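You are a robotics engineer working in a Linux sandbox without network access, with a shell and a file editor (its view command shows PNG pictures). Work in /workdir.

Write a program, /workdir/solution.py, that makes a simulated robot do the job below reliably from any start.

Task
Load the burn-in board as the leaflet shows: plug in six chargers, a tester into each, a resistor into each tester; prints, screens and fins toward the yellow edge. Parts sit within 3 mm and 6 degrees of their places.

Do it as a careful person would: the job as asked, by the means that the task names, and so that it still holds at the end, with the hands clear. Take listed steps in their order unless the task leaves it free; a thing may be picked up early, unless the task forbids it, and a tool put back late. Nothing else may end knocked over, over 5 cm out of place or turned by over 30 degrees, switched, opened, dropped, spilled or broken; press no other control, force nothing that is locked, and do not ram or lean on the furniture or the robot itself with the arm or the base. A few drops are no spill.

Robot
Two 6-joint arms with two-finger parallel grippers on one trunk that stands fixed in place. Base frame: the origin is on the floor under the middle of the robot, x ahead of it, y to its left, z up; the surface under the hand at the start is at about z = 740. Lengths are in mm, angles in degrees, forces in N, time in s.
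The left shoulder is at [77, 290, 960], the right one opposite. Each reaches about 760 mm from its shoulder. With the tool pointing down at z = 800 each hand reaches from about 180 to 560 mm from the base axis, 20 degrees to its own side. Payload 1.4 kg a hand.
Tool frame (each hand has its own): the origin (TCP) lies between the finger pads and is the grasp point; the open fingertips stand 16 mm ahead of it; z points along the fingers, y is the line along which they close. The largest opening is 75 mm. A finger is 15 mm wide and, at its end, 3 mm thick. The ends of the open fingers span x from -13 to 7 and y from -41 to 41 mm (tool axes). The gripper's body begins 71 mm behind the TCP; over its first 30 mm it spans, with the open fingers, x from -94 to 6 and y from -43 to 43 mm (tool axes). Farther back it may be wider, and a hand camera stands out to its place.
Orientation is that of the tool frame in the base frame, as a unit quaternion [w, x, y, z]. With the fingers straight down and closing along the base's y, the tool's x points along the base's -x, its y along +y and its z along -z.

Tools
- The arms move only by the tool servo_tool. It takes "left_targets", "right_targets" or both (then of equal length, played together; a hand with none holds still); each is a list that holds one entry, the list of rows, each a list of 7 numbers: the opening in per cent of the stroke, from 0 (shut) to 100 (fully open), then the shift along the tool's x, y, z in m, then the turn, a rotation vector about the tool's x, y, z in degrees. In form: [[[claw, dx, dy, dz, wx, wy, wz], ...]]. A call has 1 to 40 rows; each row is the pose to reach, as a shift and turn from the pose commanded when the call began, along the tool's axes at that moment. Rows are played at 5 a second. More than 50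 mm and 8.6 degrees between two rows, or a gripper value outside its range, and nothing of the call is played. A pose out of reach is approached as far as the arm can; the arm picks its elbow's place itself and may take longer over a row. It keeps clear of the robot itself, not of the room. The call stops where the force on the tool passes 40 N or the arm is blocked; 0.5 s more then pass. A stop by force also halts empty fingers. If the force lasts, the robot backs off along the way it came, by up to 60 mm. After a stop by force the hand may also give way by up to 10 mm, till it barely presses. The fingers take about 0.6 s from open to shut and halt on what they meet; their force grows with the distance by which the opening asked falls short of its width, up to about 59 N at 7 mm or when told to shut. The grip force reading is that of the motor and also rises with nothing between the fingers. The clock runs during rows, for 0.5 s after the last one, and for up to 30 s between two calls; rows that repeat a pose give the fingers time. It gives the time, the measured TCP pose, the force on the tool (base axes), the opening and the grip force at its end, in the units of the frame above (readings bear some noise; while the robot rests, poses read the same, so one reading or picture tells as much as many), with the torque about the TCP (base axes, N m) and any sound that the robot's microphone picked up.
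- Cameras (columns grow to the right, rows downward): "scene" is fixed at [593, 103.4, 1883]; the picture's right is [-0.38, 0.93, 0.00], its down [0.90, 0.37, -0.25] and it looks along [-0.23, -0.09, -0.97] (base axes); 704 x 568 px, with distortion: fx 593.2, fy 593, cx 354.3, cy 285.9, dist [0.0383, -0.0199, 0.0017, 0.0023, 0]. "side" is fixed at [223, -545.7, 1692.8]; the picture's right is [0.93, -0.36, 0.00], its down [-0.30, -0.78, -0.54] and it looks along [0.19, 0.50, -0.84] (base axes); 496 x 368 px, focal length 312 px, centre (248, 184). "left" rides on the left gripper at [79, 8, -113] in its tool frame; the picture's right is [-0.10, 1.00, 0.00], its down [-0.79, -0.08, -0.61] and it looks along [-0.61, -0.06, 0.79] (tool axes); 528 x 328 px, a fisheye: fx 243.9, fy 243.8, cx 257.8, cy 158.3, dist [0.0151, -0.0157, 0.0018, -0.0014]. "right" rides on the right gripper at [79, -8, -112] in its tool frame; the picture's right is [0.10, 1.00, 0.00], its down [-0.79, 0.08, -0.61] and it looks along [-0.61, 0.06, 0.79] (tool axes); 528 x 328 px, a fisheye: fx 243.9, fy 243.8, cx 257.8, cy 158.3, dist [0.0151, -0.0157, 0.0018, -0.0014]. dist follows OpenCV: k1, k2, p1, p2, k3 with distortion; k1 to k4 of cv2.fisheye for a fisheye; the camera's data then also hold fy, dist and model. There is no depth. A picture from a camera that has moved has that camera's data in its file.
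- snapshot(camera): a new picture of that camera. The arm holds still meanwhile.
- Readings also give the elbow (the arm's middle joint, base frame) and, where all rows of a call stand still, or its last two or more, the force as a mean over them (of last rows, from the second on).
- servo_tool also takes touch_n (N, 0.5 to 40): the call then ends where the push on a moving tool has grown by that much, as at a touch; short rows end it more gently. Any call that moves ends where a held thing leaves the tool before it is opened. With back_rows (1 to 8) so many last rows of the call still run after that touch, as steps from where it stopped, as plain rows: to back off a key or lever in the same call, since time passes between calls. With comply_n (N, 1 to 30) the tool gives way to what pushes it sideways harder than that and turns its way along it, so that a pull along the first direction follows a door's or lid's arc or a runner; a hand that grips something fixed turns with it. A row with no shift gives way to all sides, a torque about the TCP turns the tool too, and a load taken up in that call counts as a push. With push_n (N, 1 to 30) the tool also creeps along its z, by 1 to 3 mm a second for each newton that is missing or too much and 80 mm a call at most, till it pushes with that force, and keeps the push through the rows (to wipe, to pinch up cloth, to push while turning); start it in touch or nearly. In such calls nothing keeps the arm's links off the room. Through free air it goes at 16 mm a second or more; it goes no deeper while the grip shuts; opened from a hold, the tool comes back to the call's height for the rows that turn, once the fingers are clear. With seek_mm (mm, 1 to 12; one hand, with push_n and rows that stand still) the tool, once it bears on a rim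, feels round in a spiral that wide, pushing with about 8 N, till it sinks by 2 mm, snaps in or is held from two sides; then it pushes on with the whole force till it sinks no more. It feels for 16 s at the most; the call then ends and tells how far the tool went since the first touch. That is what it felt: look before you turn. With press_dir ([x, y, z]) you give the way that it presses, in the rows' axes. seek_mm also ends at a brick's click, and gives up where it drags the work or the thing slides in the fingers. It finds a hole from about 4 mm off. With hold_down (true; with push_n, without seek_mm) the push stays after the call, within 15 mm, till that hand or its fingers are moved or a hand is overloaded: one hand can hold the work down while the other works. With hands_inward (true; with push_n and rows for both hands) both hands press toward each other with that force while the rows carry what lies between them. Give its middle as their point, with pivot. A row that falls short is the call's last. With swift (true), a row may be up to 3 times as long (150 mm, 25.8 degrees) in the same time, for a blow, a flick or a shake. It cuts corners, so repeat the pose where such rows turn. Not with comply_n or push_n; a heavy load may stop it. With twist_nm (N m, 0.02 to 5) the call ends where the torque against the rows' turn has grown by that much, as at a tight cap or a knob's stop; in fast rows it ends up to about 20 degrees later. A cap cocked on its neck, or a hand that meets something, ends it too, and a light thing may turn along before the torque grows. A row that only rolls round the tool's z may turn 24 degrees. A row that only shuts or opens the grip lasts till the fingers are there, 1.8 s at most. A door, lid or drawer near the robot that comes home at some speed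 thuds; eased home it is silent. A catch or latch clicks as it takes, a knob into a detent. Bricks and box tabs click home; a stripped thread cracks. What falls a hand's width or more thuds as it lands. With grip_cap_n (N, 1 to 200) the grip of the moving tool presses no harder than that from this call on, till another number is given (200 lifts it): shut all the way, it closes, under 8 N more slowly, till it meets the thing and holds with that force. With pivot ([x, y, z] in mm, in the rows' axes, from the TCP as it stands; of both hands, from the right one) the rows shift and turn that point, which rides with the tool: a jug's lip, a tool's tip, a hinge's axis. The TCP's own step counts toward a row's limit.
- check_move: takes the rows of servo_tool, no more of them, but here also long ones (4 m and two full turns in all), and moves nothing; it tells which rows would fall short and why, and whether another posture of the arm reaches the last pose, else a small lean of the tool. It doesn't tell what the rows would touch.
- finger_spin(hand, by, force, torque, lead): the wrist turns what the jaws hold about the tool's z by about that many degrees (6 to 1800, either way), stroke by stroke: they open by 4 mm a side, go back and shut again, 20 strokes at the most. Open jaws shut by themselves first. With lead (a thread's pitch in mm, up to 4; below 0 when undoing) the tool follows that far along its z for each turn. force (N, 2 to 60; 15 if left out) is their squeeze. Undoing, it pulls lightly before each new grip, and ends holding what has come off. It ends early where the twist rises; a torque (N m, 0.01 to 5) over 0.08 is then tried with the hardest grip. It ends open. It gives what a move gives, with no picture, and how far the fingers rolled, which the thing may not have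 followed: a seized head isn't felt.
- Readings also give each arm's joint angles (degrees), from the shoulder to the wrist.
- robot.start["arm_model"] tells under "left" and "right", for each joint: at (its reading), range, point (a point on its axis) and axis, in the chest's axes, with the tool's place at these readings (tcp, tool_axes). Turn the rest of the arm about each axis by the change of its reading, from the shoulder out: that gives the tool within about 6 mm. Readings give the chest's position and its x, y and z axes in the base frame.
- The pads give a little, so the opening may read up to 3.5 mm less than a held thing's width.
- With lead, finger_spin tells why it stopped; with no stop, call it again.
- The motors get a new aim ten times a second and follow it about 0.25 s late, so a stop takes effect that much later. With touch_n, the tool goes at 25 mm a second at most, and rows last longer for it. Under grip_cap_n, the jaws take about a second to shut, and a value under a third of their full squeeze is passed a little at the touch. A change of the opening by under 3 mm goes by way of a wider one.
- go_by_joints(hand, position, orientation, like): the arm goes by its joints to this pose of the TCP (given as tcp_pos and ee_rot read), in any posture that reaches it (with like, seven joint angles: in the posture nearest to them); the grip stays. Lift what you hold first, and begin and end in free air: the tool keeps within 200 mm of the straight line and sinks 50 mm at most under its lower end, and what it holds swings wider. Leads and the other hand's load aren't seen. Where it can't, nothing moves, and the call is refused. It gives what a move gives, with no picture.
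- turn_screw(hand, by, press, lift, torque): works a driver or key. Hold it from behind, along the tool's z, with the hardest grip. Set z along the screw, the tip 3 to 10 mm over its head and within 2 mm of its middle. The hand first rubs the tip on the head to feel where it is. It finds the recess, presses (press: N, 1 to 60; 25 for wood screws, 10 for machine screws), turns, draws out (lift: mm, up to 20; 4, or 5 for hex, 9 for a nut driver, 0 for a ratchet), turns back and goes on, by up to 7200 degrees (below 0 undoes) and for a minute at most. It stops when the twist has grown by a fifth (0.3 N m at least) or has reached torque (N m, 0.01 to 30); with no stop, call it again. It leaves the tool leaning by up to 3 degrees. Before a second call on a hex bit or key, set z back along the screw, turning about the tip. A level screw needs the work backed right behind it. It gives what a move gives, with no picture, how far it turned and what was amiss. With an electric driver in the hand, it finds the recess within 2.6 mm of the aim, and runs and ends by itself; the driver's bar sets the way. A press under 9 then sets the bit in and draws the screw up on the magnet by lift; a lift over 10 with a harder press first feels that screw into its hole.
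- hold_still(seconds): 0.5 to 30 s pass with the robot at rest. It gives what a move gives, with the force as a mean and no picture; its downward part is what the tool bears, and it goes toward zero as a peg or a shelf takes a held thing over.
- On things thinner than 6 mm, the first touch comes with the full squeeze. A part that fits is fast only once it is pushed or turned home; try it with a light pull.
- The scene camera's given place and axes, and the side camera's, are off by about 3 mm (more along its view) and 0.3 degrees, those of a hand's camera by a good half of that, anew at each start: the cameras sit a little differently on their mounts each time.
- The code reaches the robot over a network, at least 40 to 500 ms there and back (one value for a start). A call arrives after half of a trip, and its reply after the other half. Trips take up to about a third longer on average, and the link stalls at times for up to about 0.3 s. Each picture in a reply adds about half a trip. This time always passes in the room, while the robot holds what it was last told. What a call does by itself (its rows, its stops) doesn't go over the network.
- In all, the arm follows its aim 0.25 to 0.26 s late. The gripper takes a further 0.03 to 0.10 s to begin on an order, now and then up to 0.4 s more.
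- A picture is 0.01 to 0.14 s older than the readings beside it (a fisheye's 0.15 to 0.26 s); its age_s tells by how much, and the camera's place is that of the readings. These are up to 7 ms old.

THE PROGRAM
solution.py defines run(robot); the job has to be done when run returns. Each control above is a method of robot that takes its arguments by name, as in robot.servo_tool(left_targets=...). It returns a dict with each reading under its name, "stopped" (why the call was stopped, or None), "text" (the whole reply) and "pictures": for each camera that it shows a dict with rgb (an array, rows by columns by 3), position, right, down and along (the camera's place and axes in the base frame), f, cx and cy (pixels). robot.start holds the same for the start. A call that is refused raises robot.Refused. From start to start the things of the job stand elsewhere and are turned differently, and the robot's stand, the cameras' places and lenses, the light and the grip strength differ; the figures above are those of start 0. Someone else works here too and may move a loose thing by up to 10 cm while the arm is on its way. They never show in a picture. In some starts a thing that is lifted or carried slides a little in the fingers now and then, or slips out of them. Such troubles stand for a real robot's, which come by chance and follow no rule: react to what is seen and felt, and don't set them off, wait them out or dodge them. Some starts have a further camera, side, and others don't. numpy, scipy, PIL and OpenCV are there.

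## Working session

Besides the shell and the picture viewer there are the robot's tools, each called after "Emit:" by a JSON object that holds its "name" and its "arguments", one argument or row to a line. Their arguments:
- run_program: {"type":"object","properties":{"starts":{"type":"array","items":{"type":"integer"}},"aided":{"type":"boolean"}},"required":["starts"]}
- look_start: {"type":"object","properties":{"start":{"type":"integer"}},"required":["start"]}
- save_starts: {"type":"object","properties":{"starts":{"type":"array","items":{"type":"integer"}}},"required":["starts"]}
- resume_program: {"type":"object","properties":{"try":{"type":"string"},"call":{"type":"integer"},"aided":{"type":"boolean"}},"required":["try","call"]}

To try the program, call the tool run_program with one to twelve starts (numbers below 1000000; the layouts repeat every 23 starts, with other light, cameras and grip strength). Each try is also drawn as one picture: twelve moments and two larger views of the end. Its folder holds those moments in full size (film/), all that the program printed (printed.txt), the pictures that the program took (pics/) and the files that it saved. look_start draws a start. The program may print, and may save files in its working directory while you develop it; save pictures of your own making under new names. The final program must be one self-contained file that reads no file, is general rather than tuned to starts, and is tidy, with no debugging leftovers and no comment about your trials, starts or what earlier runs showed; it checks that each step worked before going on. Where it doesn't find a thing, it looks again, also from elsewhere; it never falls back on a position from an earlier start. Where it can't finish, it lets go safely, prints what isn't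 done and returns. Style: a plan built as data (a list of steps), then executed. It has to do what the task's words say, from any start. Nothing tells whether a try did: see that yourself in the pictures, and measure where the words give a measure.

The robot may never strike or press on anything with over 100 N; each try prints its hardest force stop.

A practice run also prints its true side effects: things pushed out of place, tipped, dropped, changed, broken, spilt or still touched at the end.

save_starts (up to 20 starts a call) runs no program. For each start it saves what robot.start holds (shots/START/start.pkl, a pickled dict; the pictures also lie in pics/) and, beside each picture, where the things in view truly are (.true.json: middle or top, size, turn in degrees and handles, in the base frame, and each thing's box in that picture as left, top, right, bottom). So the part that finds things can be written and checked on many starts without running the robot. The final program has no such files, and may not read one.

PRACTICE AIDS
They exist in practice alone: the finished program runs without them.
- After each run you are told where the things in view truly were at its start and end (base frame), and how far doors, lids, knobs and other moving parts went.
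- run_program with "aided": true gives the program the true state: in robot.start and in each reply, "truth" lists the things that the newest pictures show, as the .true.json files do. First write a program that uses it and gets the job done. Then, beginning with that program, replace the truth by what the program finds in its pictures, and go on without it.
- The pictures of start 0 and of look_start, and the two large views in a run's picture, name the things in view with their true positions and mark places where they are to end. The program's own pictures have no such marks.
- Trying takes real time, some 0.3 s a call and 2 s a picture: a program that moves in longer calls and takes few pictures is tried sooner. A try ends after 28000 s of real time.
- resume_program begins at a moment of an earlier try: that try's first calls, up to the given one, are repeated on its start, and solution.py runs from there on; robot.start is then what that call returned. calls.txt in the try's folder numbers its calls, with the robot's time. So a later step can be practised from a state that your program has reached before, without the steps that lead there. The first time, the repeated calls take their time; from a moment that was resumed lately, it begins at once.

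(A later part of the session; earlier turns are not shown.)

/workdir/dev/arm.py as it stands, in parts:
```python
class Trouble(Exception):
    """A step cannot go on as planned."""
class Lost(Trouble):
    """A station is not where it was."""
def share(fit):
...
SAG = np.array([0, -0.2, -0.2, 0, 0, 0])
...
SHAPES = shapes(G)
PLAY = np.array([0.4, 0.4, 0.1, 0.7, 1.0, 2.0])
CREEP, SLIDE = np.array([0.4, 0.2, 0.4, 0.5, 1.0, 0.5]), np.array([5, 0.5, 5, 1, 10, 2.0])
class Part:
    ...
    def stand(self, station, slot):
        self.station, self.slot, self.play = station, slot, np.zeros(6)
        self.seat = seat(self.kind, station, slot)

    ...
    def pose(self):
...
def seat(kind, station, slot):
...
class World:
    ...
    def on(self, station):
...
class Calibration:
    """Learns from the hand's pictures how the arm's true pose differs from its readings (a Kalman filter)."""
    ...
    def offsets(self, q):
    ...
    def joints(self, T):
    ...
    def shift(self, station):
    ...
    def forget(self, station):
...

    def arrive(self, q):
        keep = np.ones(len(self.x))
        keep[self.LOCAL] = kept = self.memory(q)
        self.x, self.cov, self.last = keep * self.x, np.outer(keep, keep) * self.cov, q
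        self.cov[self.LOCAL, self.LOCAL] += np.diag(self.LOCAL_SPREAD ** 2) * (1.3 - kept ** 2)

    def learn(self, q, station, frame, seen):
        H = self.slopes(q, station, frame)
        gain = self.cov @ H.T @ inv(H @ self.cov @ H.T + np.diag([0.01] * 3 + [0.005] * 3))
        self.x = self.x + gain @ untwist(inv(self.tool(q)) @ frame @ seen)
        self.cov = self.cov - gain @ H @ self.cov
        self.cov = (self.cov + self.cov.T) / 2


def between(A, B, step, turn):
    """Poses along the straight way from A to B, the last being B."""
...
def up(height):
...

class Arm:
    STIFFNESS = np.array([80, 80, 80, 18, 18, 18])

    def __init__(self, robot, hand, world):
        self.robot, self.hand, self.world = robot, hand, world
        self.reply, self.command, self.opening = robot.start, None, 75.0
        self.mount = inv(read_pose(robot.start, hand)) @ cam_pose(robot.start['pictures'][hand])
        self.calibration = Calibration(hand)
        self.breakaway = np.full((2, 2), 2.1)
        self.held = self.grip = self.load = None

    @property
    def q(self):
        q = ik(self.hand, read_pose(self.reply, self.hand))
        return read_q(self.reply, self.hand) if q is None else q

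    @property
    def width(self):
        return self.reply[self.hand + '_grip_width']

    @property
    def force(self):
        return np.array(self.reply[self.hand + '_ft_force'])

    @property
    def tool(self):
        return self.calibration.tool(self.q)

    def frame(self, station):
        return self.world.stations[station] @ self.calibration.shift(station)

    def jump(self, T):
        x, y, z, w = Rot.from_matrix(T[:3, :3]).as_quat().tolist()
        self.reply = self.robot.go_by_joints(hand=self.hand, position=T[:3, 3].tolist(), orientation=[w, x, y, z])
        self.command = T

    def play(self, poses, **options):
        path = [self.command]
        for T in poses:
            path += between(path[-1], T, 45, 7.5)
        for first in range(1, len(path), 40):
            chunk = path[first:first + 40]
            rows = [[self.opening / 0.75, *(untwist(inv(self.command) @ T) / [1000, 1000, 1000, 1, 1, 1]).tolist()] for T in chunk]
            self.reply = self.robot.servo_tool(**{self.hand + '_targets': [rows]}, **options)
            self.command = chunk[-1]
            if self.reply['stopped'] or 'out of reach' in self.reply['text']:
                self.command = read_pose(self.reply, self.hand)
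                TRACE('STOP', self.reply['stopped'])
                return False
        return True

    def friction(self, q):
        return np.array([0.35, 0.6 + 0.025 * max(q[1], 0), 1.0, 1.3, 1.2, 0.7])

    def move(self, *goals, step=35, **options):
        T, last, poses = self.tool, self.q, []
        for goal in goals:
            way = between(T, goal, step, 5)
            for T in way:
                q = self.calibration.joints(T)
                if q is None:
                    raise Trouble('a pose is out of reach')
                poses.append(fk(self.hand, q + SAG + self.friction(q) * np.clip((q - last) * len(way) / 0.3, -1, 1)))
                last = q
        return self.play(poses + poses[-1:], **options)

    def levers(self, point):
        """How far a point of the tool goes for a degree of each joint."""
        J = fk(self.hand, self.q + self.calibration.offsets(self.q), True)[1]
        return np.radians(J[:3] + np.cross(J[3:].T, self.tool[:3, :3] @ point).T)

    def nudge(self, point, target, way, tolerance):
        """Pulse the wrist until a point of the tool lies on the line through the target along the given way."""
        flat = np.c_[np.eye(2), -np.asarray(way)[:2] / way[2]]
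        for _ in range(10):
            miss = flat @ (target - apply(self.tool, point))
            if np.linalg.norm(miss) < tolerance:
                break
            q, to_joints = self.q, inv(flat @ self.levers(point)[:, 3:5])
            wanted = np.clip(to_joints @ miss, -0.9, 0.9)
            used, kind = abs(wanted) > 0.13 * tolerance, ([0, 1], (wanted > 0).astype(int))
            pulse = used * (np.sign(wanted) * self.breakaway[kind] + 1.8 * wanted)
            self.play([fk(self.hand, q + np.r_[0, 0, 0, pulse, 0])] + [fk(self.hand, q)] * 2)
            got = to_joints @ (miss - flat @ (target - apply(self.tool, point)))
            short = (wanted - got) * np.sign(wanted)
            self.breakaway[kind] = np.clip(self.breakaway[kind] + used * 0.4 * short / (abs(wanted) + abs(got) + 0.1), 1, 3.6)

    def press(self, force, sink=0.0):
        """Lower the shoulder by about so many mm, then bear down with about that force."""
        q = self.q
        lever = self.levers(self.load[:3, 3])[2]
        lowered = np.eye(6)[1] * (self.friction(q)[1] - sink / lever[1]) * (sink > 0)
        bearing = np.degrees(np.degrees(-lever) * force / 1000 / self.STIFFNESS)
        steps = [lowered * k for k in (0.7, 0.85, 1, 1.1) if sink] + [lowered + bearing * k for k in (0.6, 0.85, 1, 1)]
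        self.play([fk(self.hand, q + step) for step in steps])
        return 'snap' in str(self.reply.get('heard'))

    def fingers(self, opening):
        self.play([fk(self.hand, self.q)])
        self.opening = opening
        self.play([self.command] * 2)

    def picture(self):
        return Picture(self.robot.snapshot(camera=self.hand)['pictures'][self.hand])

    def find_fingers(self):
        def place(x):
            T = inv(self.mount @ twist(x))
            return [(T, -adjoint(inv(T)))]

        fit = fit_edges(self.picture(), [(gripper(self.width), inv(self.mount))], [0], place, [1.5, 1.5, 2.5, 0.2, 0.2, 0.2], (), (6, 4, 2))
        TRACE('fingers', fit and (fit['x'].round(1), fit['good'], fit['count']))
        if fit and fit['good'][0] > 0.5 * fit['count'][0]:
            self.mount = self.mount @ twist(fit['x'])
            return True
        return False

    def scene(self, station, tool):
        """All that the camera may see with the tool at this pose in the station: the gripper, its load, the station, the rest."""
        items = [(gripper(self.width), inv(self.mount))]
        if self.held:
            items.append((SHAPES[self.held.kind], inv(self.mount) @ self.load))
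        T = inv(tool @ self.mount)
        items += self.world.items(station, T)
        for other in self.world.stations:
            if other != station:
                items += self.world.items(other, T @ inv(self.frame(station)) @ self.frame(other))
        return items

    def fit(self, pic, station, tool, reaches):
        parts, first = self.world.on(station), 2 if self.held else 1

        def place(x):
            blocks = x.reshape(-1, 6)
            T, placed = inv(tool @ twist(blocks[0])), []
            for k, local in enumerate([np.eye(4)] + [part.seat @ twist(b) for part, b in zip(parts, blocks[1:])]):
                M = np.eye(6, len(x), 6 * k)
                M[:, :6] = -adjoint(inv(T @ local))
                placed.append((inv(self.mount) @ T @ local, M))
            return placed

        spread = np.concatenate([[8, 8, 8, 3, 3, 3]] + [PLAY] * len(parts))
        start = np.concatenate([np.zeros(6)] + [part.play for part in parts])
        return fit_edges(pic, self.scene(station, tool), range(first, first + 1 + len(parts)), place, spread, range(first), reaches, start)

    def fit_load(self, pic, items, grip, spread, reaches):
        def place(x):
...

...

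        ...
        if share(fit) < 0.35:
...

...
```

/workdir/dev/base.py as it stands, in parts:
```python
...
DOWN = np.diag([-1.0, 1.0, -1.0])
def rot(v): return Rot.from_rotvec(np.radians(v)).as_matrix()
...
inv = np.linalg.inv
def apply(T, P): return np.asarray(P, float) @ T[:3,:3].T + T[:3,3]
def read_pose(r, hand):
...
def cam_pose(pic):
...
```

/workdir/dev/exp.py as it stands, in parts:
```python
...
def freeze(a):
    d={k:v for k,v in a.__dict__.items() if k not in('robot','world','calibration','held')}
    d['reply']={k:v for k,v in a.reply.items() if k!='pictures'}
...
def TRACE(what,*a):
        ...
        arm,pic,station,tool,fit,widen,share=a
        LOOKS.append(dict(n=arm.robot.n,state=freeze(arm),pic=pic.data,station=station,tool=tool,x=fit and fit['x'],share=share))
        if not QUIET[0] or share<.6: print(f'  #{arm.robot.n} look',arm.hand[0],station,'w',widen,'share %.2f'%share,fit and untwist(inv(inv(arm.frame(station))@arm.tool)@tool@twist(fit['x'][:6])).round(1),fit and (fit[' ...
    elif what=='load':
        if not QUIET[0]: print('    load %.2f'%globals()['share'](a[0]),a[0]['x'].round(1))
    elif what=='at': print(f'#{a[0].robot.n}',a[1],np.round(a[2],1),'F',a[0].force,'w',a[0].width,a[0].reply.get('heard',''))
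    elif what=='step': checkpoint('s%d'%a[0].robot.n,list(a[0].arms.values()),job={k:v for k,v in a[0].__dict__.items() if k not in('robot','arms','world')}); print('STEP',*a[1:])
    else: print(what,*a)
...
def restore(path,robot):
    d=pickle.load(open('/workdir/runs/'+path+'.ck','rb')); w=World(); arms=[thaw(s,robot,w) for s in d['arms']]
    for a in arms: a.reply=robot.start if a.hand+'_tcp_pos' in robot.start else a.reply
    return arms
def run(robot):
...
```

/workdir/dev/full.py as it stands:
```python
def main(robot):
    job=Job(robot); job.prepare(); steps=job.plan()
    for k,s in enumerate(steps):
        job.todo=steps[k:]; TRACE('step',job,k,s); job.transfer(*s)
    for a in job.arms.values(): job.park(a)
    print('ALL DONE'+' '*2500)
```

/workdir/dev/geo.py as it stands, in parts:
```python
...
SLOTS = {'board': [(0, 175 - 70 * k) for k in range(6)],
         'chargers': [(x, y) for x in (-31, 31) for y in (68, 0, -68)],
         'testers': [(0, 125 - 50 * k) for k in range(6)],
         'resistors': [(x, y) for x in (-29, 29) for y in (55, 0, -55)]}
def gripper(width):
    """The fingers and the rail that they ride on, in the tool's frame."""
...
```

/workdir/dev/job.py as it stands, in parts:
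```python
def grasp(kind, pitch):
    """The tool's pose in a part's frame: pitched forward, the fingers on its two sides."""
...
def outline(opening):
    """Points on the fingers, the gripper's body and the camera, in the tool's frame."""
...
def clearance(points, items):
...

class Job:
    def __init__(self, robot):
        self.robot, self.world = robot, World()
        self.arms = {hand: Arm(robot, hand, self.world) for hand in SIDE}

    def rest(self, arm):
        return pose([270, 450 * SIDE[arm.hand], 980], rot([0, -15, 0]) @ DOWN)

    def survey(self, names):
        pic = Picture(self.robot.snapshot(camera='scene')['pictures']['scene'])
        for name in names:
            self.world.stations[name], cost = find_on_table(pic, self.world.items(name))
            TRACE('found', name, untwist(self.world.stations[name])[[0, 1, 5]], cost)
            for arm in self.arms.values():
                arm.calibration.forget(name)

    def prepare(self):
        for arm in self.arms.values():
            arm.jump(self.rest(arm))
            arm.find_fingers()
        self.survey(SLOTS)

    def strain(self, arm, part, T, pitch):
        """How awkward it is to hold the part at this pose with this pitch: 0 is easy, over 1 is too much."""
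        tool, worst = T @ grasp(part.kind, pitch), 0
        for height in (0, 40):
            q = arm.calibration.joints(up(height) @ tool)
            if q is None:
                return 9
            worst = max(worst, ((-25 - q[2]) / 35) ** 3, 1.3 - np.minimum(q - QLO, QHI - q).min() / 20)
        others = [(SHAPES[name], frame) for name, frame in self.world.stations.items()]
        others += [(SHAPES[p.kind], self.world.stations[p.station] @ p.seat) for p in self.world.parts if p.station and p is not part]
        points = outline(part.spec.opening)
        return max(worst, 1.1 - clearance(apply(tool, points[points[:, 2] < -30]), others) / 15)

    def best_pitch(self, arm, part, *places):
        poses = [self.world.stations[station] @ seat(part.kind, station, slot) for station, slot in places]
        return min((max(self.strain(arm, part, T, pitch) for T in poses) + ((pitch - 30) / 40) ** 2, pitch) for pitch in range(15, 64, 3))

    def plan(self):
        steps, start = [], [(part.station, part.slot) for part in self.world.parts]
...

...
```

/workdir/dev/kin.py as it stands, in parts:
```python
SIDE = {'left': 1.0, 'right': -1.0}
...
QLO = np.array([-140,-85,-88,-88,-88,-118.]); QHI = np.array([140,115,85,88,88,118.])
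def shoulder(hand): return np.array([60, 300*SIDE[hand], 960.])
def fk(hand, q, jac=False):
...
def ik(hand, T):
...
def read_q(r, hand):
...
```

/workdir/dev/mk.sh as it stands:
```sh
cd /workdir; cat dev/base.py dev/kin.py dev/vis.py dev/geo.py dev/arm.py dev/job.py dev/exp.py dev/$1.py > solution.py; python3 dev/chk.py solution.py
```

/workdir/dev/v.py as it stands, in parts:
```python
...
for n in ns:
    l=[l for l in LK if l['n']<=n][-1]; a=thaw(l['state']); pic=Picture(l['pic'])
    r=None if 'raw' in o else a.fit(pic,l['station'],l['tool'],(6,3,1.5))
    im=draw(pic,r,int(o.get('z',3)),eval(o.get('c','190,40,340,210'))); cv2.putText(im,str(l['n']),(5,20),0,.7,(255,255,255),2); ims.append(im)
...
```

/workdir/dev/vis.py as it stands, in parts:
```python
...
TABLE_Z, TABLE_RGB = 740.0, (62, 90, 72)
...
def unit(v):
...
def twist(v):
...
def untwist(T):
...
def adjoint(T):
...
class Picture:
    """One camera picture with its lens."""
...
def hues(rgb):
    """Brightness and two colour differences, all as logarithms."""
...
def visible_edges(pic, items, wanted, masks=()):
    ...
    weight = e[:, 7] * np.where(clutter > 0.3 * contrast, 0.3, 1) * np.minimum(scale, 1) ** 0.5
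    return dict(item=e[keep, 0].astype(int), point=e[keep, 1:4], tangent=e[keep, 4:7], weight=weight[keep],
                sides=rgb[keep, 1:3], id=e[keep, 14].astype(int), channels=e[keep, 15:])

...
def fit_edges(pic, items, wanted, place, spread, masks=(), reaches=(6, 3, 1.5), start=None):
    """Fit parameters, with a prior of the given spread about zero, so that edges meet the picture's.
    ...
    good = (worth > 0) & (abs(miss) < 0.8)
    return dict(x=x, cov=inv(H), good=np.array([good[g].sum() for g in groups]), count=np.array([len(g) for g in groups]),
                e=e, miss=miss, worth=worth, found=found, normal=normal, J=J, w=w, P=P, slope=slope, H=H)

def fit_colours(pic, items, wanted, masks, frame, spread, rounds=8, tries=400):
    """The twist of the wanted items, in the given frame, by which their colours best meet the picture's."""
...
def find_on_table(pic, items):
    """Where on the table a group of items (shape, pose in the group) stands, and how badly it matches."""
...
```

View /workdir/tmp/a.png

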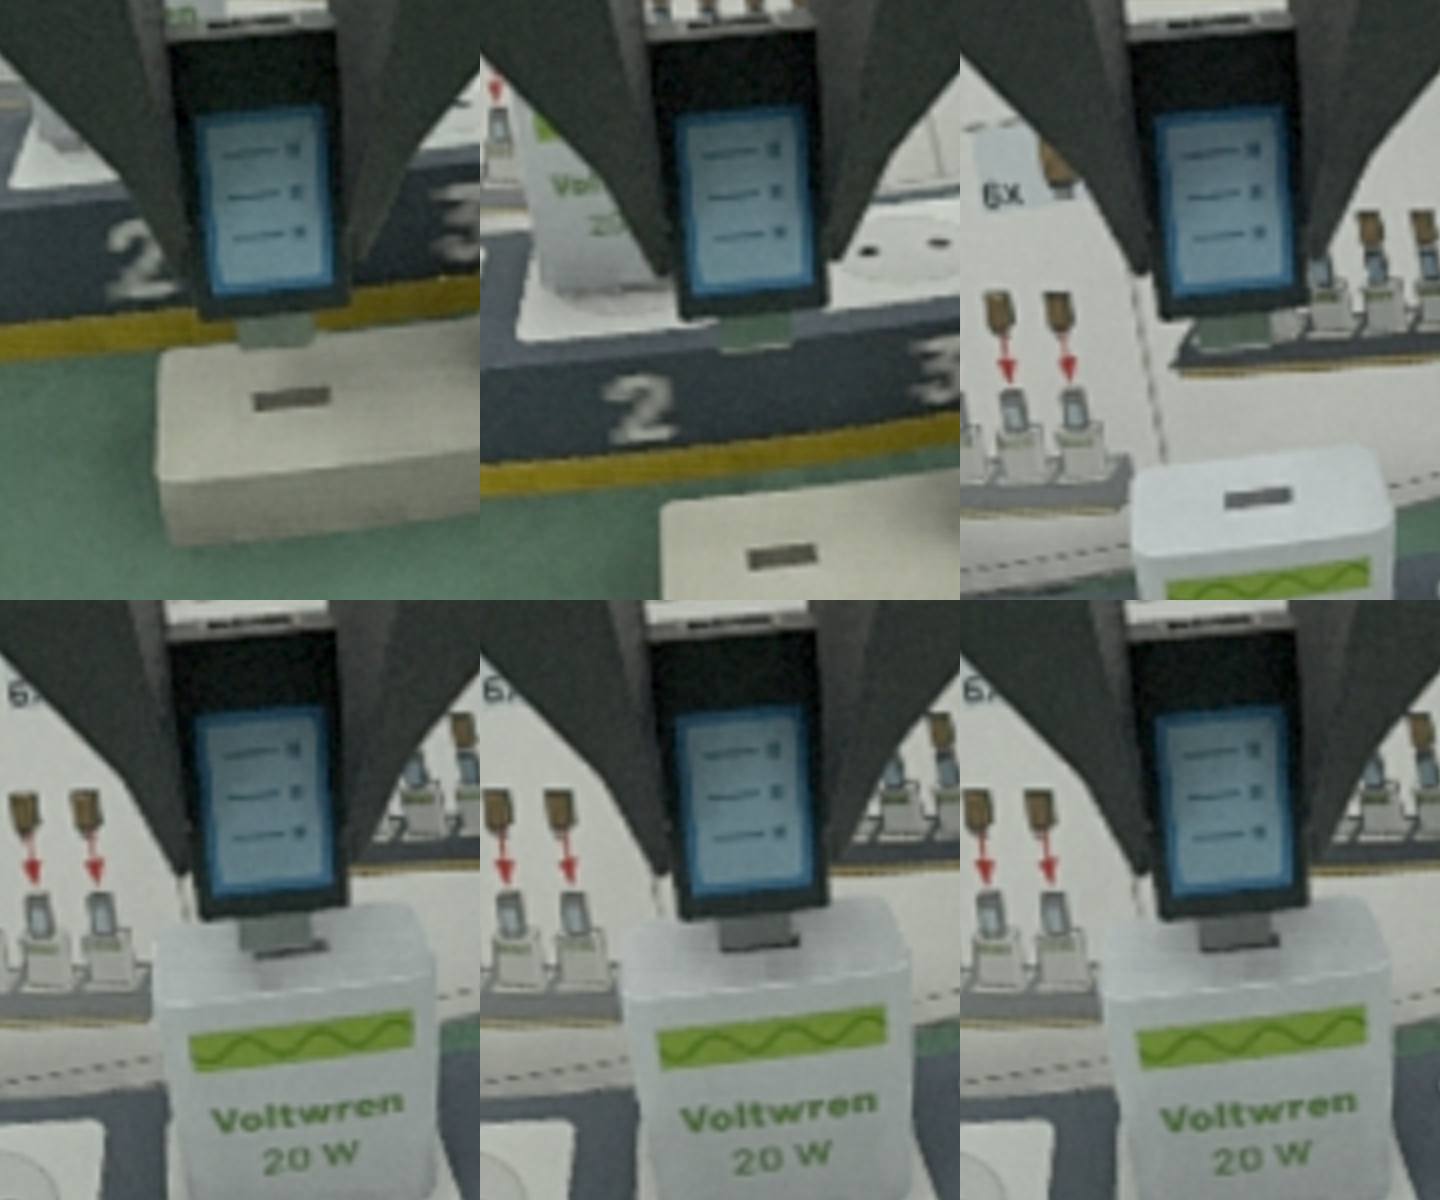

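```bash
cd /workdir && python3 - <<'EOF'
import re
v=open('dev/vis.py').read()
v=v.replace('''    return dict(item=e[keep, 0].astype(int), point=e[keep, 1:4], tangent=e[keep, 4:7], weight=weight[keep],
''','''    tint = np.linalg.norm(hues(rgb[:, 2]) - hues(rgb[:, 1]), axis=1)
    return dict(item=e[keep, 0].astype(int), point=e[keep, 1:4], tangent=e[keep, 4:7], weight=weight[keep],
                sure=((who[:, 1:3] >= 0).all(1) & (tint > 0.45))[keep],
''')
v=v.replace('''    return dict(x=x, cov=inv(H), good=np.array([good[g].sum() for g in groups]), count=np.array([len(g) for g in groups]),
''','''    votes = np.where(e['sure'], 1, 0.25)
    return dict(x=x, cov=inv(H), good=np.array([(good * votes)[g].sum() for g in groups]), count=np.array([votes[g].sum() for g in groups]),
''')
open('dev/vis.py','w').write(v)

a=open('dev/arm.py').read()
i=a.index('class Arm:')
a=a[:i]+'''class Arm:
    STIFFNESS = np.array([80, 80, 80, 18, 18, 18])

    def __init__(self, robot, hand, world):
        self.robot, self.hand, self.world = robot, hand, world
        self.reply, self.opening, self.other = robot.start, 75.0, None
        self.aim, self.aim_known = self.motors, False
        self.mount = inv(read_pose(robot.start, hand)) @ cam_pose(robot.start['pictures'][hand])
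        self.calibration = Calibration(hand)
        self.breakaway = np.full((2, 2), 2.0)
        self.held = self.grip = self.load = None

    @property
    def motors(self):
        q = ik(self.hand, read_pose(self.reply, self.hand))
        return read_q(self.reply, self.hand) if q is None else q

    @property
    def q(self):
        """The links' angles: the motors', less the play and the give of the gears."""
        q = self.motors
        lead = self.aim - q
        return q - [0.13 * np.tanh(lead[0] / 0.1) + 0.12 * lead[0], 0.07 * lead[1], 0, 0, 0, 0]

    @property
    def slack(self):
        """The aim at which no joint is strained and the base joint rests against one side of its play."""
        q = self.q
        return q + np.eye(6)[0] * np.copysign(0.42, self.aim[0] - q[0])

    @property
    def width(self):
        return self.reply[self.hand + '_grip_width']

    @property
    def force(self):
        return np.array(self.reply[self.hand + '_ft_force'])

    @property
    def tool(self):
        return self.calibration.tool(self.q)

    def frame(self, station):
        return self.world.stations[station] @ self.calibration.shift(station)

    def jump(self, q):
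        T = fk(self.hand, q)
        x, y, z, w = Rot.from_matrix(T[:3, :3]).as_quat().tolist()
        self.reply = self.robot.go_by_joints(hand=self.hand, position=T[:3, 3].tolist(), orientation=[w, x, y, z])
        self.aim, self.aim_known = q, True

    def play(self, aims, **options):
        """Play joint aims as rows; tell whether all were played."""
        path = [fk(self.hand, self.aim)]
        for q in aims:
            path += between(path[-1], fk(self.hand, q), 45, 7.5)
        for first in range(1, len(path), 40):
            rows = [[self.opening / 0.75, *(untwist(inv(path[first - 1]) @ T) / [1000, 1000, 1000, 1, 1, 1]).tolist()] for T in path[first:first + 40]]
            self.reply = self.robot.servo_tool(**{self.hand + '_targets': [rows]}, **options)
            if self.reply['stopped'] or 'out of reach' in self.reply['text']:
                TRACE('STOP', self.reply['stopped'] or self.reply['text'])
                for arm in (self, self.other):
                    arm.reply = self.reply
                    arm.aim, arm.aim_known = arm.motors, False
                return False
        self.aim = aims[-1]
        return True

    def friction(self, q):
        return np.array([0.6, 0.6 + 0.025 * max(q[1], 0), 1.0, 1.3, 1.2, 0.7])

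    def move(self, *goals, step=35, **options):
        T, last, aims = self.tool, self.q, []
        lean = np.sign(self.aim[0] - last[0])
        for goal in goals:
            way = between(T, goal, step, 5)
            for T in way:
                q = self.calibration.joints(T)
                if q is None:
                    raise Trouble('a pose is out of reach')
                sense = np.clip((q - last) * len(way) / 0.3, -1, 1)
                lean = np.sign(sense[0]) if abs(sense[0]) > 0.3 else lean
                sense[0] = lean * max(abs(sense[0]), 0.7)
                aims.append(q + SAG + self.friction(q) * sense)
                last = q
        return self.play(aims + aims[-1:], **options)

    def levers(self, point):
        """How far a point of the tool goes for a degree of each joint."""
        J = fk(self.hand, self.q + self.calibration.offsets(self.q), True)[1]
        return np.radians(J[:3] + np.cross(J[3:].T, self.tool[:3, :3] @ point).T)

    def nudge(self, point, target, way, tolerance):
        """Pulse the wrist until a point of the tool lies on the line through the target along the given way."""
        flat = np.c_[np.eye(2), -np.asarray(way)[:2] / way[2]]
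        for _ in range(8):
            miss = flat @ (target - apply(self.tool, point))
            if np.linalg.norm(miss) < tolerance:
                break
            levers = flat @ self.levers(point)[:, 3:5]
            wanted = np.clip(inv(levers) @ miss, -2, 2)
            wanted *= abs(wanted) * np.linalg.norm(levers, axis=0) > 0.6 * tolerance
            case = [0, 1], (wanted > 0).astype(int)
            pulse = np.sign(wanted) * self.breakaway[case] + 1.1 * wanted + 0.5 * np.tanh(wanted / 0.6)
            slack = self.slack
            self.play([slack + np.r_[0, 0, 0, turn, 0] for turn in (pulse, wanted, wanted)])
            got = inv(levers) @ (miss - flat @ (target - apply(self.tool, point)))
            TRACE('pulse', self, wanted, pulse, got)
            short = (wanted - got) * np.sign(wanted)
            self.breakaway[case] = np.clip(self.breakaway[case] + 0.4 * short / (abs(wanted) + abs(got) + 0.1), 1.2, 3.2)

    def press(self, force, sink=0.0):
        """Lower the shoulder by about so many mm, then bear down with about that force."""
        q = self.slack
        lever = self.levers(self.load[:3, 3])[2]
        lowered = np.eye(6)[1] * (self.friction(q)[1] - sink / lever[1]) * (sink > 0)
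        bearing = np.degrees(np.degrees(-lever) * force / 1000 / self.STIFFNESS)
        steps = [lowered * k for k in (0.7, 0.85, 1, 1.1) if sink] + [lowered + bearing * k for k in (0.6, 0.85, 1, 1)]
        self.play([q + step for step in steps])
        return 'snap' in str(self.reply.get('heard'))

    def relax(self):
        self.play([self.slack])

    def fingers(self, opening):
        self.opening = opening
        self.play([self.slack] * 4)

    def picture(self):
        return Picture(self.robot.snapshot(camera=self.hand)['pictures'][self.hand])

    def find_fingers(self):
        def place(x):
            T = inv(self.mount @ twist(x))
            return [(T, -adjoint(inv(T)))]

        fit = fit_edges(self.picture(), [(gripper(self.width), inv(self.mount))], [0], place, [1.5, 1.5, 2.5, 0.2, 0.2, 0.2], (), (6, 4, 2))
        TRACE('fingers', fit and (fit['x'].round(1), fit['good'], fit['count']))
        if fit and fit['good'][0] > 0.5 * fit['count'][0]:
            self.mount = self.mount @ twist(fit['x'])
            return True
        return False

    def scene(self, station, tool):
        """All that the camera may see with the tool at this pose in the station: the gripper, its load, the station, the rest."""
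        items = [(gripper(self.width), inv(self.mount))]
        if self.held:
            items.append((SHAPES[self.held.kind], inv(self.mount) @ self.load))
        T = inv(tool @ self.mount)
        items += self.world.items(station, T)
        for other in self.world.stations:
            if other != station:
                items += self.world.items(other, T @ inv(self.frame(station)) @ self.frame(other))
        return items

    def fit(self, pic, station, tool):
        """Fit the tool's pose in a station: first with its parts as last seen, then with each part free in its seat."""
        parts, first = self.world.on(station), 2 if self.held else 1
        plays = np.ravel([part.play for part in parts])

        def place(x):
            blocks = (x if len(x) > 6 else np.r_[x, plays]).reshape(-1, 6)
            T, placed = inv(tool @ twist(blocks[0])), []
            for k, local in enumerate([np.eye(4)] + [part.seat @ twist(b) for part, b in zip(parts, blocks[1:])]):
                M = np.eye(6, len(x), 6 * k)
                M[:, :6] = -adjoint(inv(T @ local))
                placed.append((inv(self.mount) @ T @ local, M))
            return placed

        items, wanted, spread = self.scene(station, tool), range(first, first + 1 + len(parts)), [8, 8, 8, 3, 3, 3]
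        rigid = fit_edges(pic, items, wanted, place, spread, range(first), (6, 3))
        spread = np.concatenate([spread] + [part.spread for part in parts])
        return rigid and fit_edges(pic, items, wanted, place, spread, range(first), (2.5, 1.5), np.r_[rigid['x'], plays])

    def fit_load(self, pic, items, grip, spread, reaches):
        def place(x):
            return [(inv(self.mount) @ twist(x) @ grip, adjoint(inv(grip)))]

        return fit_edges(pic, items, [1], place, spread, [0], reaches)

    def track_load(self, pic, items):
        """Find the held part anew, since it may have slid in the fingers."""
        fit = self.fit_load(pic, items, self.grip, CREEP, (1.5, 1.5))
        if share(fit) < 0.7 or (abs(fit['x']) > 1.5 * CREEP).any():
            for grip in (self.load, fit_colours(pic, items, [1], [0], inv(self.mount), SLIDE) @ self.load):
                slid = self.fit_load(pic, items, grip, SLIDE, (3, 2, 1.5))
                TRACE('slid?', round(share(fit), 2), round(share(slid), 2), slid and untwist(twist(slid['x']) @ grip @ inv(self.grip)))
                if share(slid) > share(fit) + 0.05:
                    self.grip = twist(slid['x']) @ grip
                    fit = dict(slid, x=np.zeros(6))
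        TRACE('load', fit)
        if share(fit) < 0.35:
            raise Trouble(f'the {self.held.kind} does not show between the fingers')
        self.load = twist(fit['x']) @ self.grip

    def look(self, station):
        """Take a picture, learn from it where the tool and its load are in the station, and return the parts that don't show."""
        if self.held and self.width < self.held.spec.width - 6:
            raise Trouble(f'the {self.held.kind} slipped out')
        pic, q, frame = self.picture(), self.q, self.frame(station)
        self.calibration.arrive(q, station)
        doubt = self.calibration.doubt(q, station, frame)
        parts, first, best = self.world.on(station), 2 if self.held else 1, None
        for widen in (0, 1, 3, 6)[int(doubt.max() > 5):]:
            tool = inv(frame) @ self.tool
            for spread in [(min(doubt[:3].max(), 10) + 2 * widen, min(doubt[3:].max(), 4) + widen / 2), (3, 1.5)] if widen else ():
                tool = tool @ inv(fit_colours(pic, self.scene(station, tool), range(first, first + 1 + len(parts)), range(first), inv(self.mount), np.repeat(spread, 3)))
            fit = self.fit(pic, station, tool)
            TRACE('look', self, pic, station, tool, fit, widen, share(fit))
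            if share(fit) > max(share(best), 0.55):
                best, seen = fit, tool @ twist(fit['x'][:6])
                missing = [part for part, good, count in zip(parts, fit['good'][1:], fit['count'][1:]) if count > 25 and good < 0.3 * count]
                if share(fit) > 0.72 and (widen or not missing):
                    break
        if not best:
            raise Lost(station)
        self.calibration.learn(q, station, frame, seen)
        for part, play in zip(parts, best['x'][6:].reshape(-1, 6)):
            if part not in missing:
                part.play = play
        if self.held:
            self.track_load(pic, self.scene(station, seen))
        return missing
'''
a=a.replace('''        self.station, self.slot, self.play = station, slot, np.zeros(6)
''','''        self.station, self.slot, self.play, self.spread, self.home = station, slot, np.zeros(6), PLAY, False
''')
a=a.replace('''    def arrive(self, q):
''','''    def arrive(self, q, station):
        if station != 'board':
            k = self.STATIONS[station]
            self.cov[k, k] += np.diag(self.STATION_SPREAD ** 2) / 100
''')
a=a.replace('''        gain = self.cov @ H.T @ inv(H @ self.cov @ H.T + np.diag([0.01] * 3 + [0.005] * 3))
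        self.x = self.x + gain @ untwist(inv(self.tool(q)) @ frame @ seen)
''','''        news, noise = untwist(inv(self.tool(q)) @ frame @ seen), np.diag([0.01] * 3 + [0.005] * 3)
        surprise = news @ inv(H @ self.cov @ H.T + noise) @ news
        if surprise > 40:
            TRACE('surprise', round(surprise))
            k = self.STATIONS[station]
            self.cov[k, k] += np.diag([30, 30, 0, 0, 0, 15]) ** 2 * (station != 'board')
        gain = self.cov @ H.T @ inv(H @ self.cov @ H.T + noise)
        self.x = self.x + gain @ news
''')
open('dev/arm.py','w').write(a)

j=open('dev/job.py').read()
i=j.index('class Job:')
j=j[:i]+'''class Job:
    def __init__(self, robot):
        self.robot, self.world = robot, World()
        self.arms = left, right = [Arm(robot, hand, self.world) for hand in SIDE]
        left.other, right.other = right, left

    def rest(self, arm):
        return pose([270, 450 * SIDE[arm.hand], 980], rot([0, -15, 0]) @ DOWN)

    def survey(self, names):
        pic = Picture(self.robot.snapshot(camera='scene')['pictures']['scene'])
        for name in names:
            self.world.stations[name], cost = find_on_table(pic, self.world.items(name))
            TRACE('found', name, untwist(self.world.stations[name])[[0, 1, 5]], cost)
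            for arm in self.arms:
                arm.calibration.forget(name)

    def prepare(self):
        for arm in self.arms:
            arm.jump(ik(arm.hand, self.rest(arm)))
            arm.find_fingers()
        self.survey(SLOTS)

    def calibrate(self, arm):
        """Look at the nearest tray and along the board, so that the arm's errors are known before it touches anything."""
        stations = self.world.stations
        tray = max(stations, key=lambda name: stations[name][1, 3] * SIDE[arm.hand])
        for station, along, back, pitch in ((tray, 0, 60, 20), (tray, 0, 40, 40), ('board', 150, 70, 30), ('board', 70, 40, 42)):
            T = stations[station] @ pose([0, along * SIDE[arm.hand], 140], rot([0, -pitch, 0]) @ DOWN)
            self.travel(arm, pose([*(-back * unit((T[:3, 3] - shoulder(arm.hand))[:2])), 0]) @ T)
            arm.look(station)

    def strain(self, arm, part, T, pitch):
        """How awkward it is to hold the part at this pose with this pitch: 0 is easy, over 1 is too much."""
        tool, worst = T @ grasp(part.kind, pitch), 0
        for height in (0, 40):
            q = arm.calibration.joints(up(height) @ tool)
            if q is None:
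                return 9
            elbow = q[2] + min(arm.calibration.offsets(q)[2], 0)
            worst = max(worst, ((-25 - elbow) / 35) ** 3, 1.3 - np.minimum(q - QLO, QHI - q).min() / 20)
        others = [(SHAPES[name], arm.frame(name)) for name in self.world.stations]
        frames = dict(zip(self.world.stations, [frame for _, frame in others]))
        others += [(SHAPES[p.kind], frames[p.station] @ p.seat) for p in self.world.parts if p.station and p is not part]
        points = outline(part.spec.opening)
        return max(worst, 1.1 - clearance(apply(tool, points[points[:, 2] < -30]), others) / 15)

    def strains(self, arm, part, station, slot):
        T = arm.frame(station) @ seat(part.kind, station, slot)
        return np.array([self.strain(arm, part, T, pitch) for pitch in PITCHES]) + ((PITCHES - 30) / 40) ** 2

    def route(self, kind, socket):
        """The easiest next carry toward a socket: straight there, or to a free seat from which the other arm takes over."""
        goal, known, routes = ('board', socket), {}, []

        def leg(arm, *places):
            for place in places:
                if (arm, place) not in known:
                    known[arm, place] = self.strains(arm, part, *place)
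            costs = np.max([known[arm, place] for place in places], 0)
            return costs.min(), PITCHES[costs.argmin()]

        waiting = [part for part in self.world.parts if part.kind == kind and not part.home]
        waiting = [part for part in waiting if part.station != part.spec.tray] or waiting
        front = min(part.seat[0, 3] for part in waiting)
        waiting = [part for part in waiting if part.seat[0, 3] == front]
        waiting = [part for part in waiting if kind == 'tester' and part.slot == socket] or waiting
        shelf = 'board' if kind == 'charger' else 'testers'
        for part in waiting:
            source = part.station, part.slot
            for arm in self.arms:
                routes.append((*leg(arm, source, goal), arm, part, goal))
                if routes[-1][0] > 0.6 and leg(arm, source)[0] < 3:
                    for slot in set(range(6)) - {p.slot for p in self.world.on(shelf)}:
                        cost, pitch = leg(arm, source, (shelf, slot))
                        cost = max(cost, leg(arm.other, (shelf, slot), goal)[0])
                        routes.append((max(cost + 0.1, 0.6 + 0.1 * cost), pitch, arm, part, (shelf, slot)))
        return min(routes, key=lambda route: route[0])

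    def gate(self, arm, T):
        """The pose at travelling height from which a working pose is approached."""
        tallest = max(TABLE_Z + part.seat[2, 3] + part.spec.height for part in self.world.parts if part.station)
        below = arm.held.spec.hold[2] + arm.held.spec.plug if arm.held else 25
        rise = max(tallest + below + 30 - T[2, 3], 0)
        return pose([*(-0.5 * rise * unit(T[:2, 2])), rise]) @ T

    def travel(self, arm, goal):
        self.park(arm.other)
        self.fly(arm, goal)

    def fly(self, arm, goal):
        arm.move(self.gate(arm, arm.tool), goal)
        if not arm.aim_known:
            arm.jump(arm.aim)

    def park(self, arm):
        if np.linalg.norm((arm.tool - self.rest(arm))[:3, 3]) > 70:
            self.fly(arm, self.rest(arm))

    def pick(self, arm, part, pitch):
        station = part.station

        def goal(height=0):
            return up(height) @ arm.frame(station) @ part.pose @ grasp(part.kind, pitch)

        def miss():
            return untwist(inv(arm.frame(station) @ part.pose @ pose(part.spec.hold)) @ arm.tool @ inv(grasp(part.kind, pitch)) @ pose(part.spec.hold))

        arm.opening = part.spec.opening
        self.travel(arm, self.gate(arm, goal(60)))
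        if arm.look(station):
            raise Lost(station)
        arm.move(goal(38))
        if arm.look(station):
            raise Lost(station)
        TRACE('at', arm, 'above', miss())
        arm.nudge(np.zeros(3), goal()[:3, 3], [0, 0, 1], 3.5)
        arm.move(goal(), step=12)
        arm.look(station)
        TRACE('at', arm, 'down', miss())
        if abs(miss()[2]) > 3.5:
            arm.move(goal())
        arm.nudge(np.zeros(3), goal()[:3, 3], [0, 0, 1], 1.2)
        arm.fingers(0)
        arm.look(station)
        TRACE('at', arm, 'shut', miss())
        if not -5 < arm.width - part.spec.width < 2:
            raise Trouble(f'the fingers did not shut on the {part.kind}')
        arm.grip = arm.load = inv(arm.tool) @ arm.frame(station) @ part.pose
        arm.held, part.station = part, None
        arm.move(up(part.spec.plug + 25) @ arm.tool, step=9)

    def plug(self, arm, station, slot, home):
        part = arm.held
        tip = np.array([0, 0, -part.spec.plug])

        def goal():
            below = [p for p in self.world.on(station) if p.slot == slot]
            return arm.frame(station) @ (below[-1].pose @ up(below[-1].spec.height) if below else seat(part.kind, station, slot))

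        def hover(gap):
            way = arm.levers(apply(arm.load, tip))[:, 1]
            return pose(way * gap / way[2]) @ goal() @ up(part.spec.plug) @ inv(arm.load)

        def miss():
            return untwist(inv(goal()) @ arm.tool @ arm.load @ pose(tip))

        self.travel(arm, self.gate(arm, up(35) @ hover(0)))
        arm.look(station)
        arm.move(up(16) @ hover(6))
        arm.look(station)
        for aim in (0, 0, 0.8, -0.8, 0, 1.5, -1.5, 0):
            for _ in range(5):
                off = miss()
                if not 1.5 < off[2] < 11 or np.linalg.norm(off[:2]) > 8 or abs(off[3:]).max() > 2.5:
                    arm.move(*[up(10) @ hover(6)] * int(off[2] < 11), hover(6), step=5)
                    TRACE('at', arm, 'near', miss())
                way = arm.levers(apply(arm.load, tip))[:, 1]
                target = apply(goal(), [aim, 0, 0])
                arm.nudge(apply(arm.load, tip), target, way, 0.45)
                arm.look(station)
                gap = apply(arm.tool @ arm.load, tip) - apply(goal(), [aim, 0, 0])
                TRACE('at', arm, 'hover', np.r_[(gap - way * gap[2] / way[2])[:2], miss()[2:]])
                if np.linalg.norm(gap - way * gap[2] / way[2]) < 0.7:
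                    break
            snapped = arm.press(5, max(gap[2], 0) + 2)
            arm.look(station)
            TRACE('at', arm, 'landed', miss())
            if miss()[2] < -1.5 and np.linalg.norm(miss()[:2]) < 2:
                break
            arm.move(up(14) @ arm.tool, step=6)
        else:
            raise Trouble(f'the {part.kind} does not enter')
        for force in (14, 21, 25, 28) if home else ():
            if snapped:
                break
            snapped = arm.press(force)
            TRACE('at', arm, f'press {force}', miss())
        arm.relax()
        arm.look(station)
        TRACE('at', arm, 'seated', miss() - np.r_[tip, 0, 0, 0])
        proud = miss()[2] + part.spec.plug
        arm.fingers(part.spec.opening - 2)
        part.stand(station, slot)
        arm.held, part.home = None, home
        part.play[2], part.spread = proud, PLAY + [0, 0, 10, 0, 0, 0]
        arm.move(up(42) @ arm.tool, step=12)
        arm.look(station)
        TRACE('play', part.play)
        if part.play[2] > 1.5:
            part.seat = part.seat @ up(part.play[2])
        part.play[2], part.spread = 0, PLAY

    def load(self, kind, socket):
        for attempt in range(5):
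            cost, pitch, arm, part, place = self.route(kind, socket)
            TRACE('route', round(cost, 2), pitch, arm.hand, part.station, part.slot, place)
            try:
                self.pick(arm, part, pitch)
            except Lost:
                TRACE('LOST')
                self.park(arm)
                self.survey([part.station])
                continue
            self.plug(arm, *place, place == ('board', socket))
            if part.home:
                return
        raise Trouble('too many attempts')


PLAN = ([('charger', socket) for socket in (5, 4, 3, 2, 1, 0)] + [('tester', socket) for socket in range(6)]
        + [('resistor', socket) for socket in range(6)])
PITCHES = np.arange(18, 64, 3)
'''
open('dev/job.py','w').write(j)

e=open('dev/exp.py').read()
e=e.replace("('robot','world','calibration','held')","('robot','world','calibration','held','other')")
e=e.replace("""    elif what=='load':
        if not QUIET[0]: print('    load %.2f'%globals()['share'](a[0]),a[0]['x'].round(1))""","""    elif what=='load':
        if not QUIET[0]: print('    load %.2f'%globals()['share'](a[0]),a[0] and a[0]['x'].round(1))
    elif what=='pulse': print('    pulse',a[0].hand[0],*a[1:])""")
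e=e.replace("list(a[0].arms.values())","a[0].arms")
e=e.replace("""    for a in arms: a.reply=robot.start if a.hand+'_tcp_pos' in robot.start else a.reply
    return arms""","""    job=Job.__new__(Job); job.robot,job.world,job.arms=robot,w,arms; arms[0].other,arms[1].other=arms[::-1]
    job.__dict__.update(d['extra'].get('job',{}))
    return job""")
e=e.replace("pic=pic.data,","pic=dict(pic.data,rgb=cv2.imencode('.png',np.asarray(pic.data['rgb'],np.uint8))[1]),")
e+='''def work(job,steps):
    t0=time.time()
    for k,s in enumerate(steps):
        job.todo=steps[k:]; TRACE('step',job,s,round(time.time()-t0),round(time.process_time())); job.load(*s)
    for a in job.arms: job.park(a)
    print('ALL DONE',round(time.time()-t0),' '*2500)
def picture(l):
    d=l['pic']; return Picture(d if np.ndim(d['rgb'])==3 else dict(d,rgb=cv2.imdecode(d['rgb'],1)))
'''
open('dev/exp.py','w').write(e)
open('dev/full.py','w').write('''def main(robot):
    job=Job(robot); job.prepare()
    for a in job.arms[::-1]: job.calibrate(a)
    work(job,PLAN)
''')
s=open('dev/v.py').read().replace("pic=Picture(l['pic'])","pic=picture(l)").replace(",l['tool'],(6,3,1.5))",",l['tool'])")
open('dev/v.py','w').write(s)
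EOF
ls -la runs/011_start0/log.pkl; ls runs/011_start0/pics | head -4; df -h /workdir | tail -1; sh dev/mk.sh full
```

```text
-rw-r--r-- 1 agent agent 46808273 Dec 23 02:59 runs/011_start0/log.pkl
000_left.json
000_left.png
000_right.json
000_right.png
/dev/vda        252G  2.2G   79G   3% /
ATTR? pic get
```

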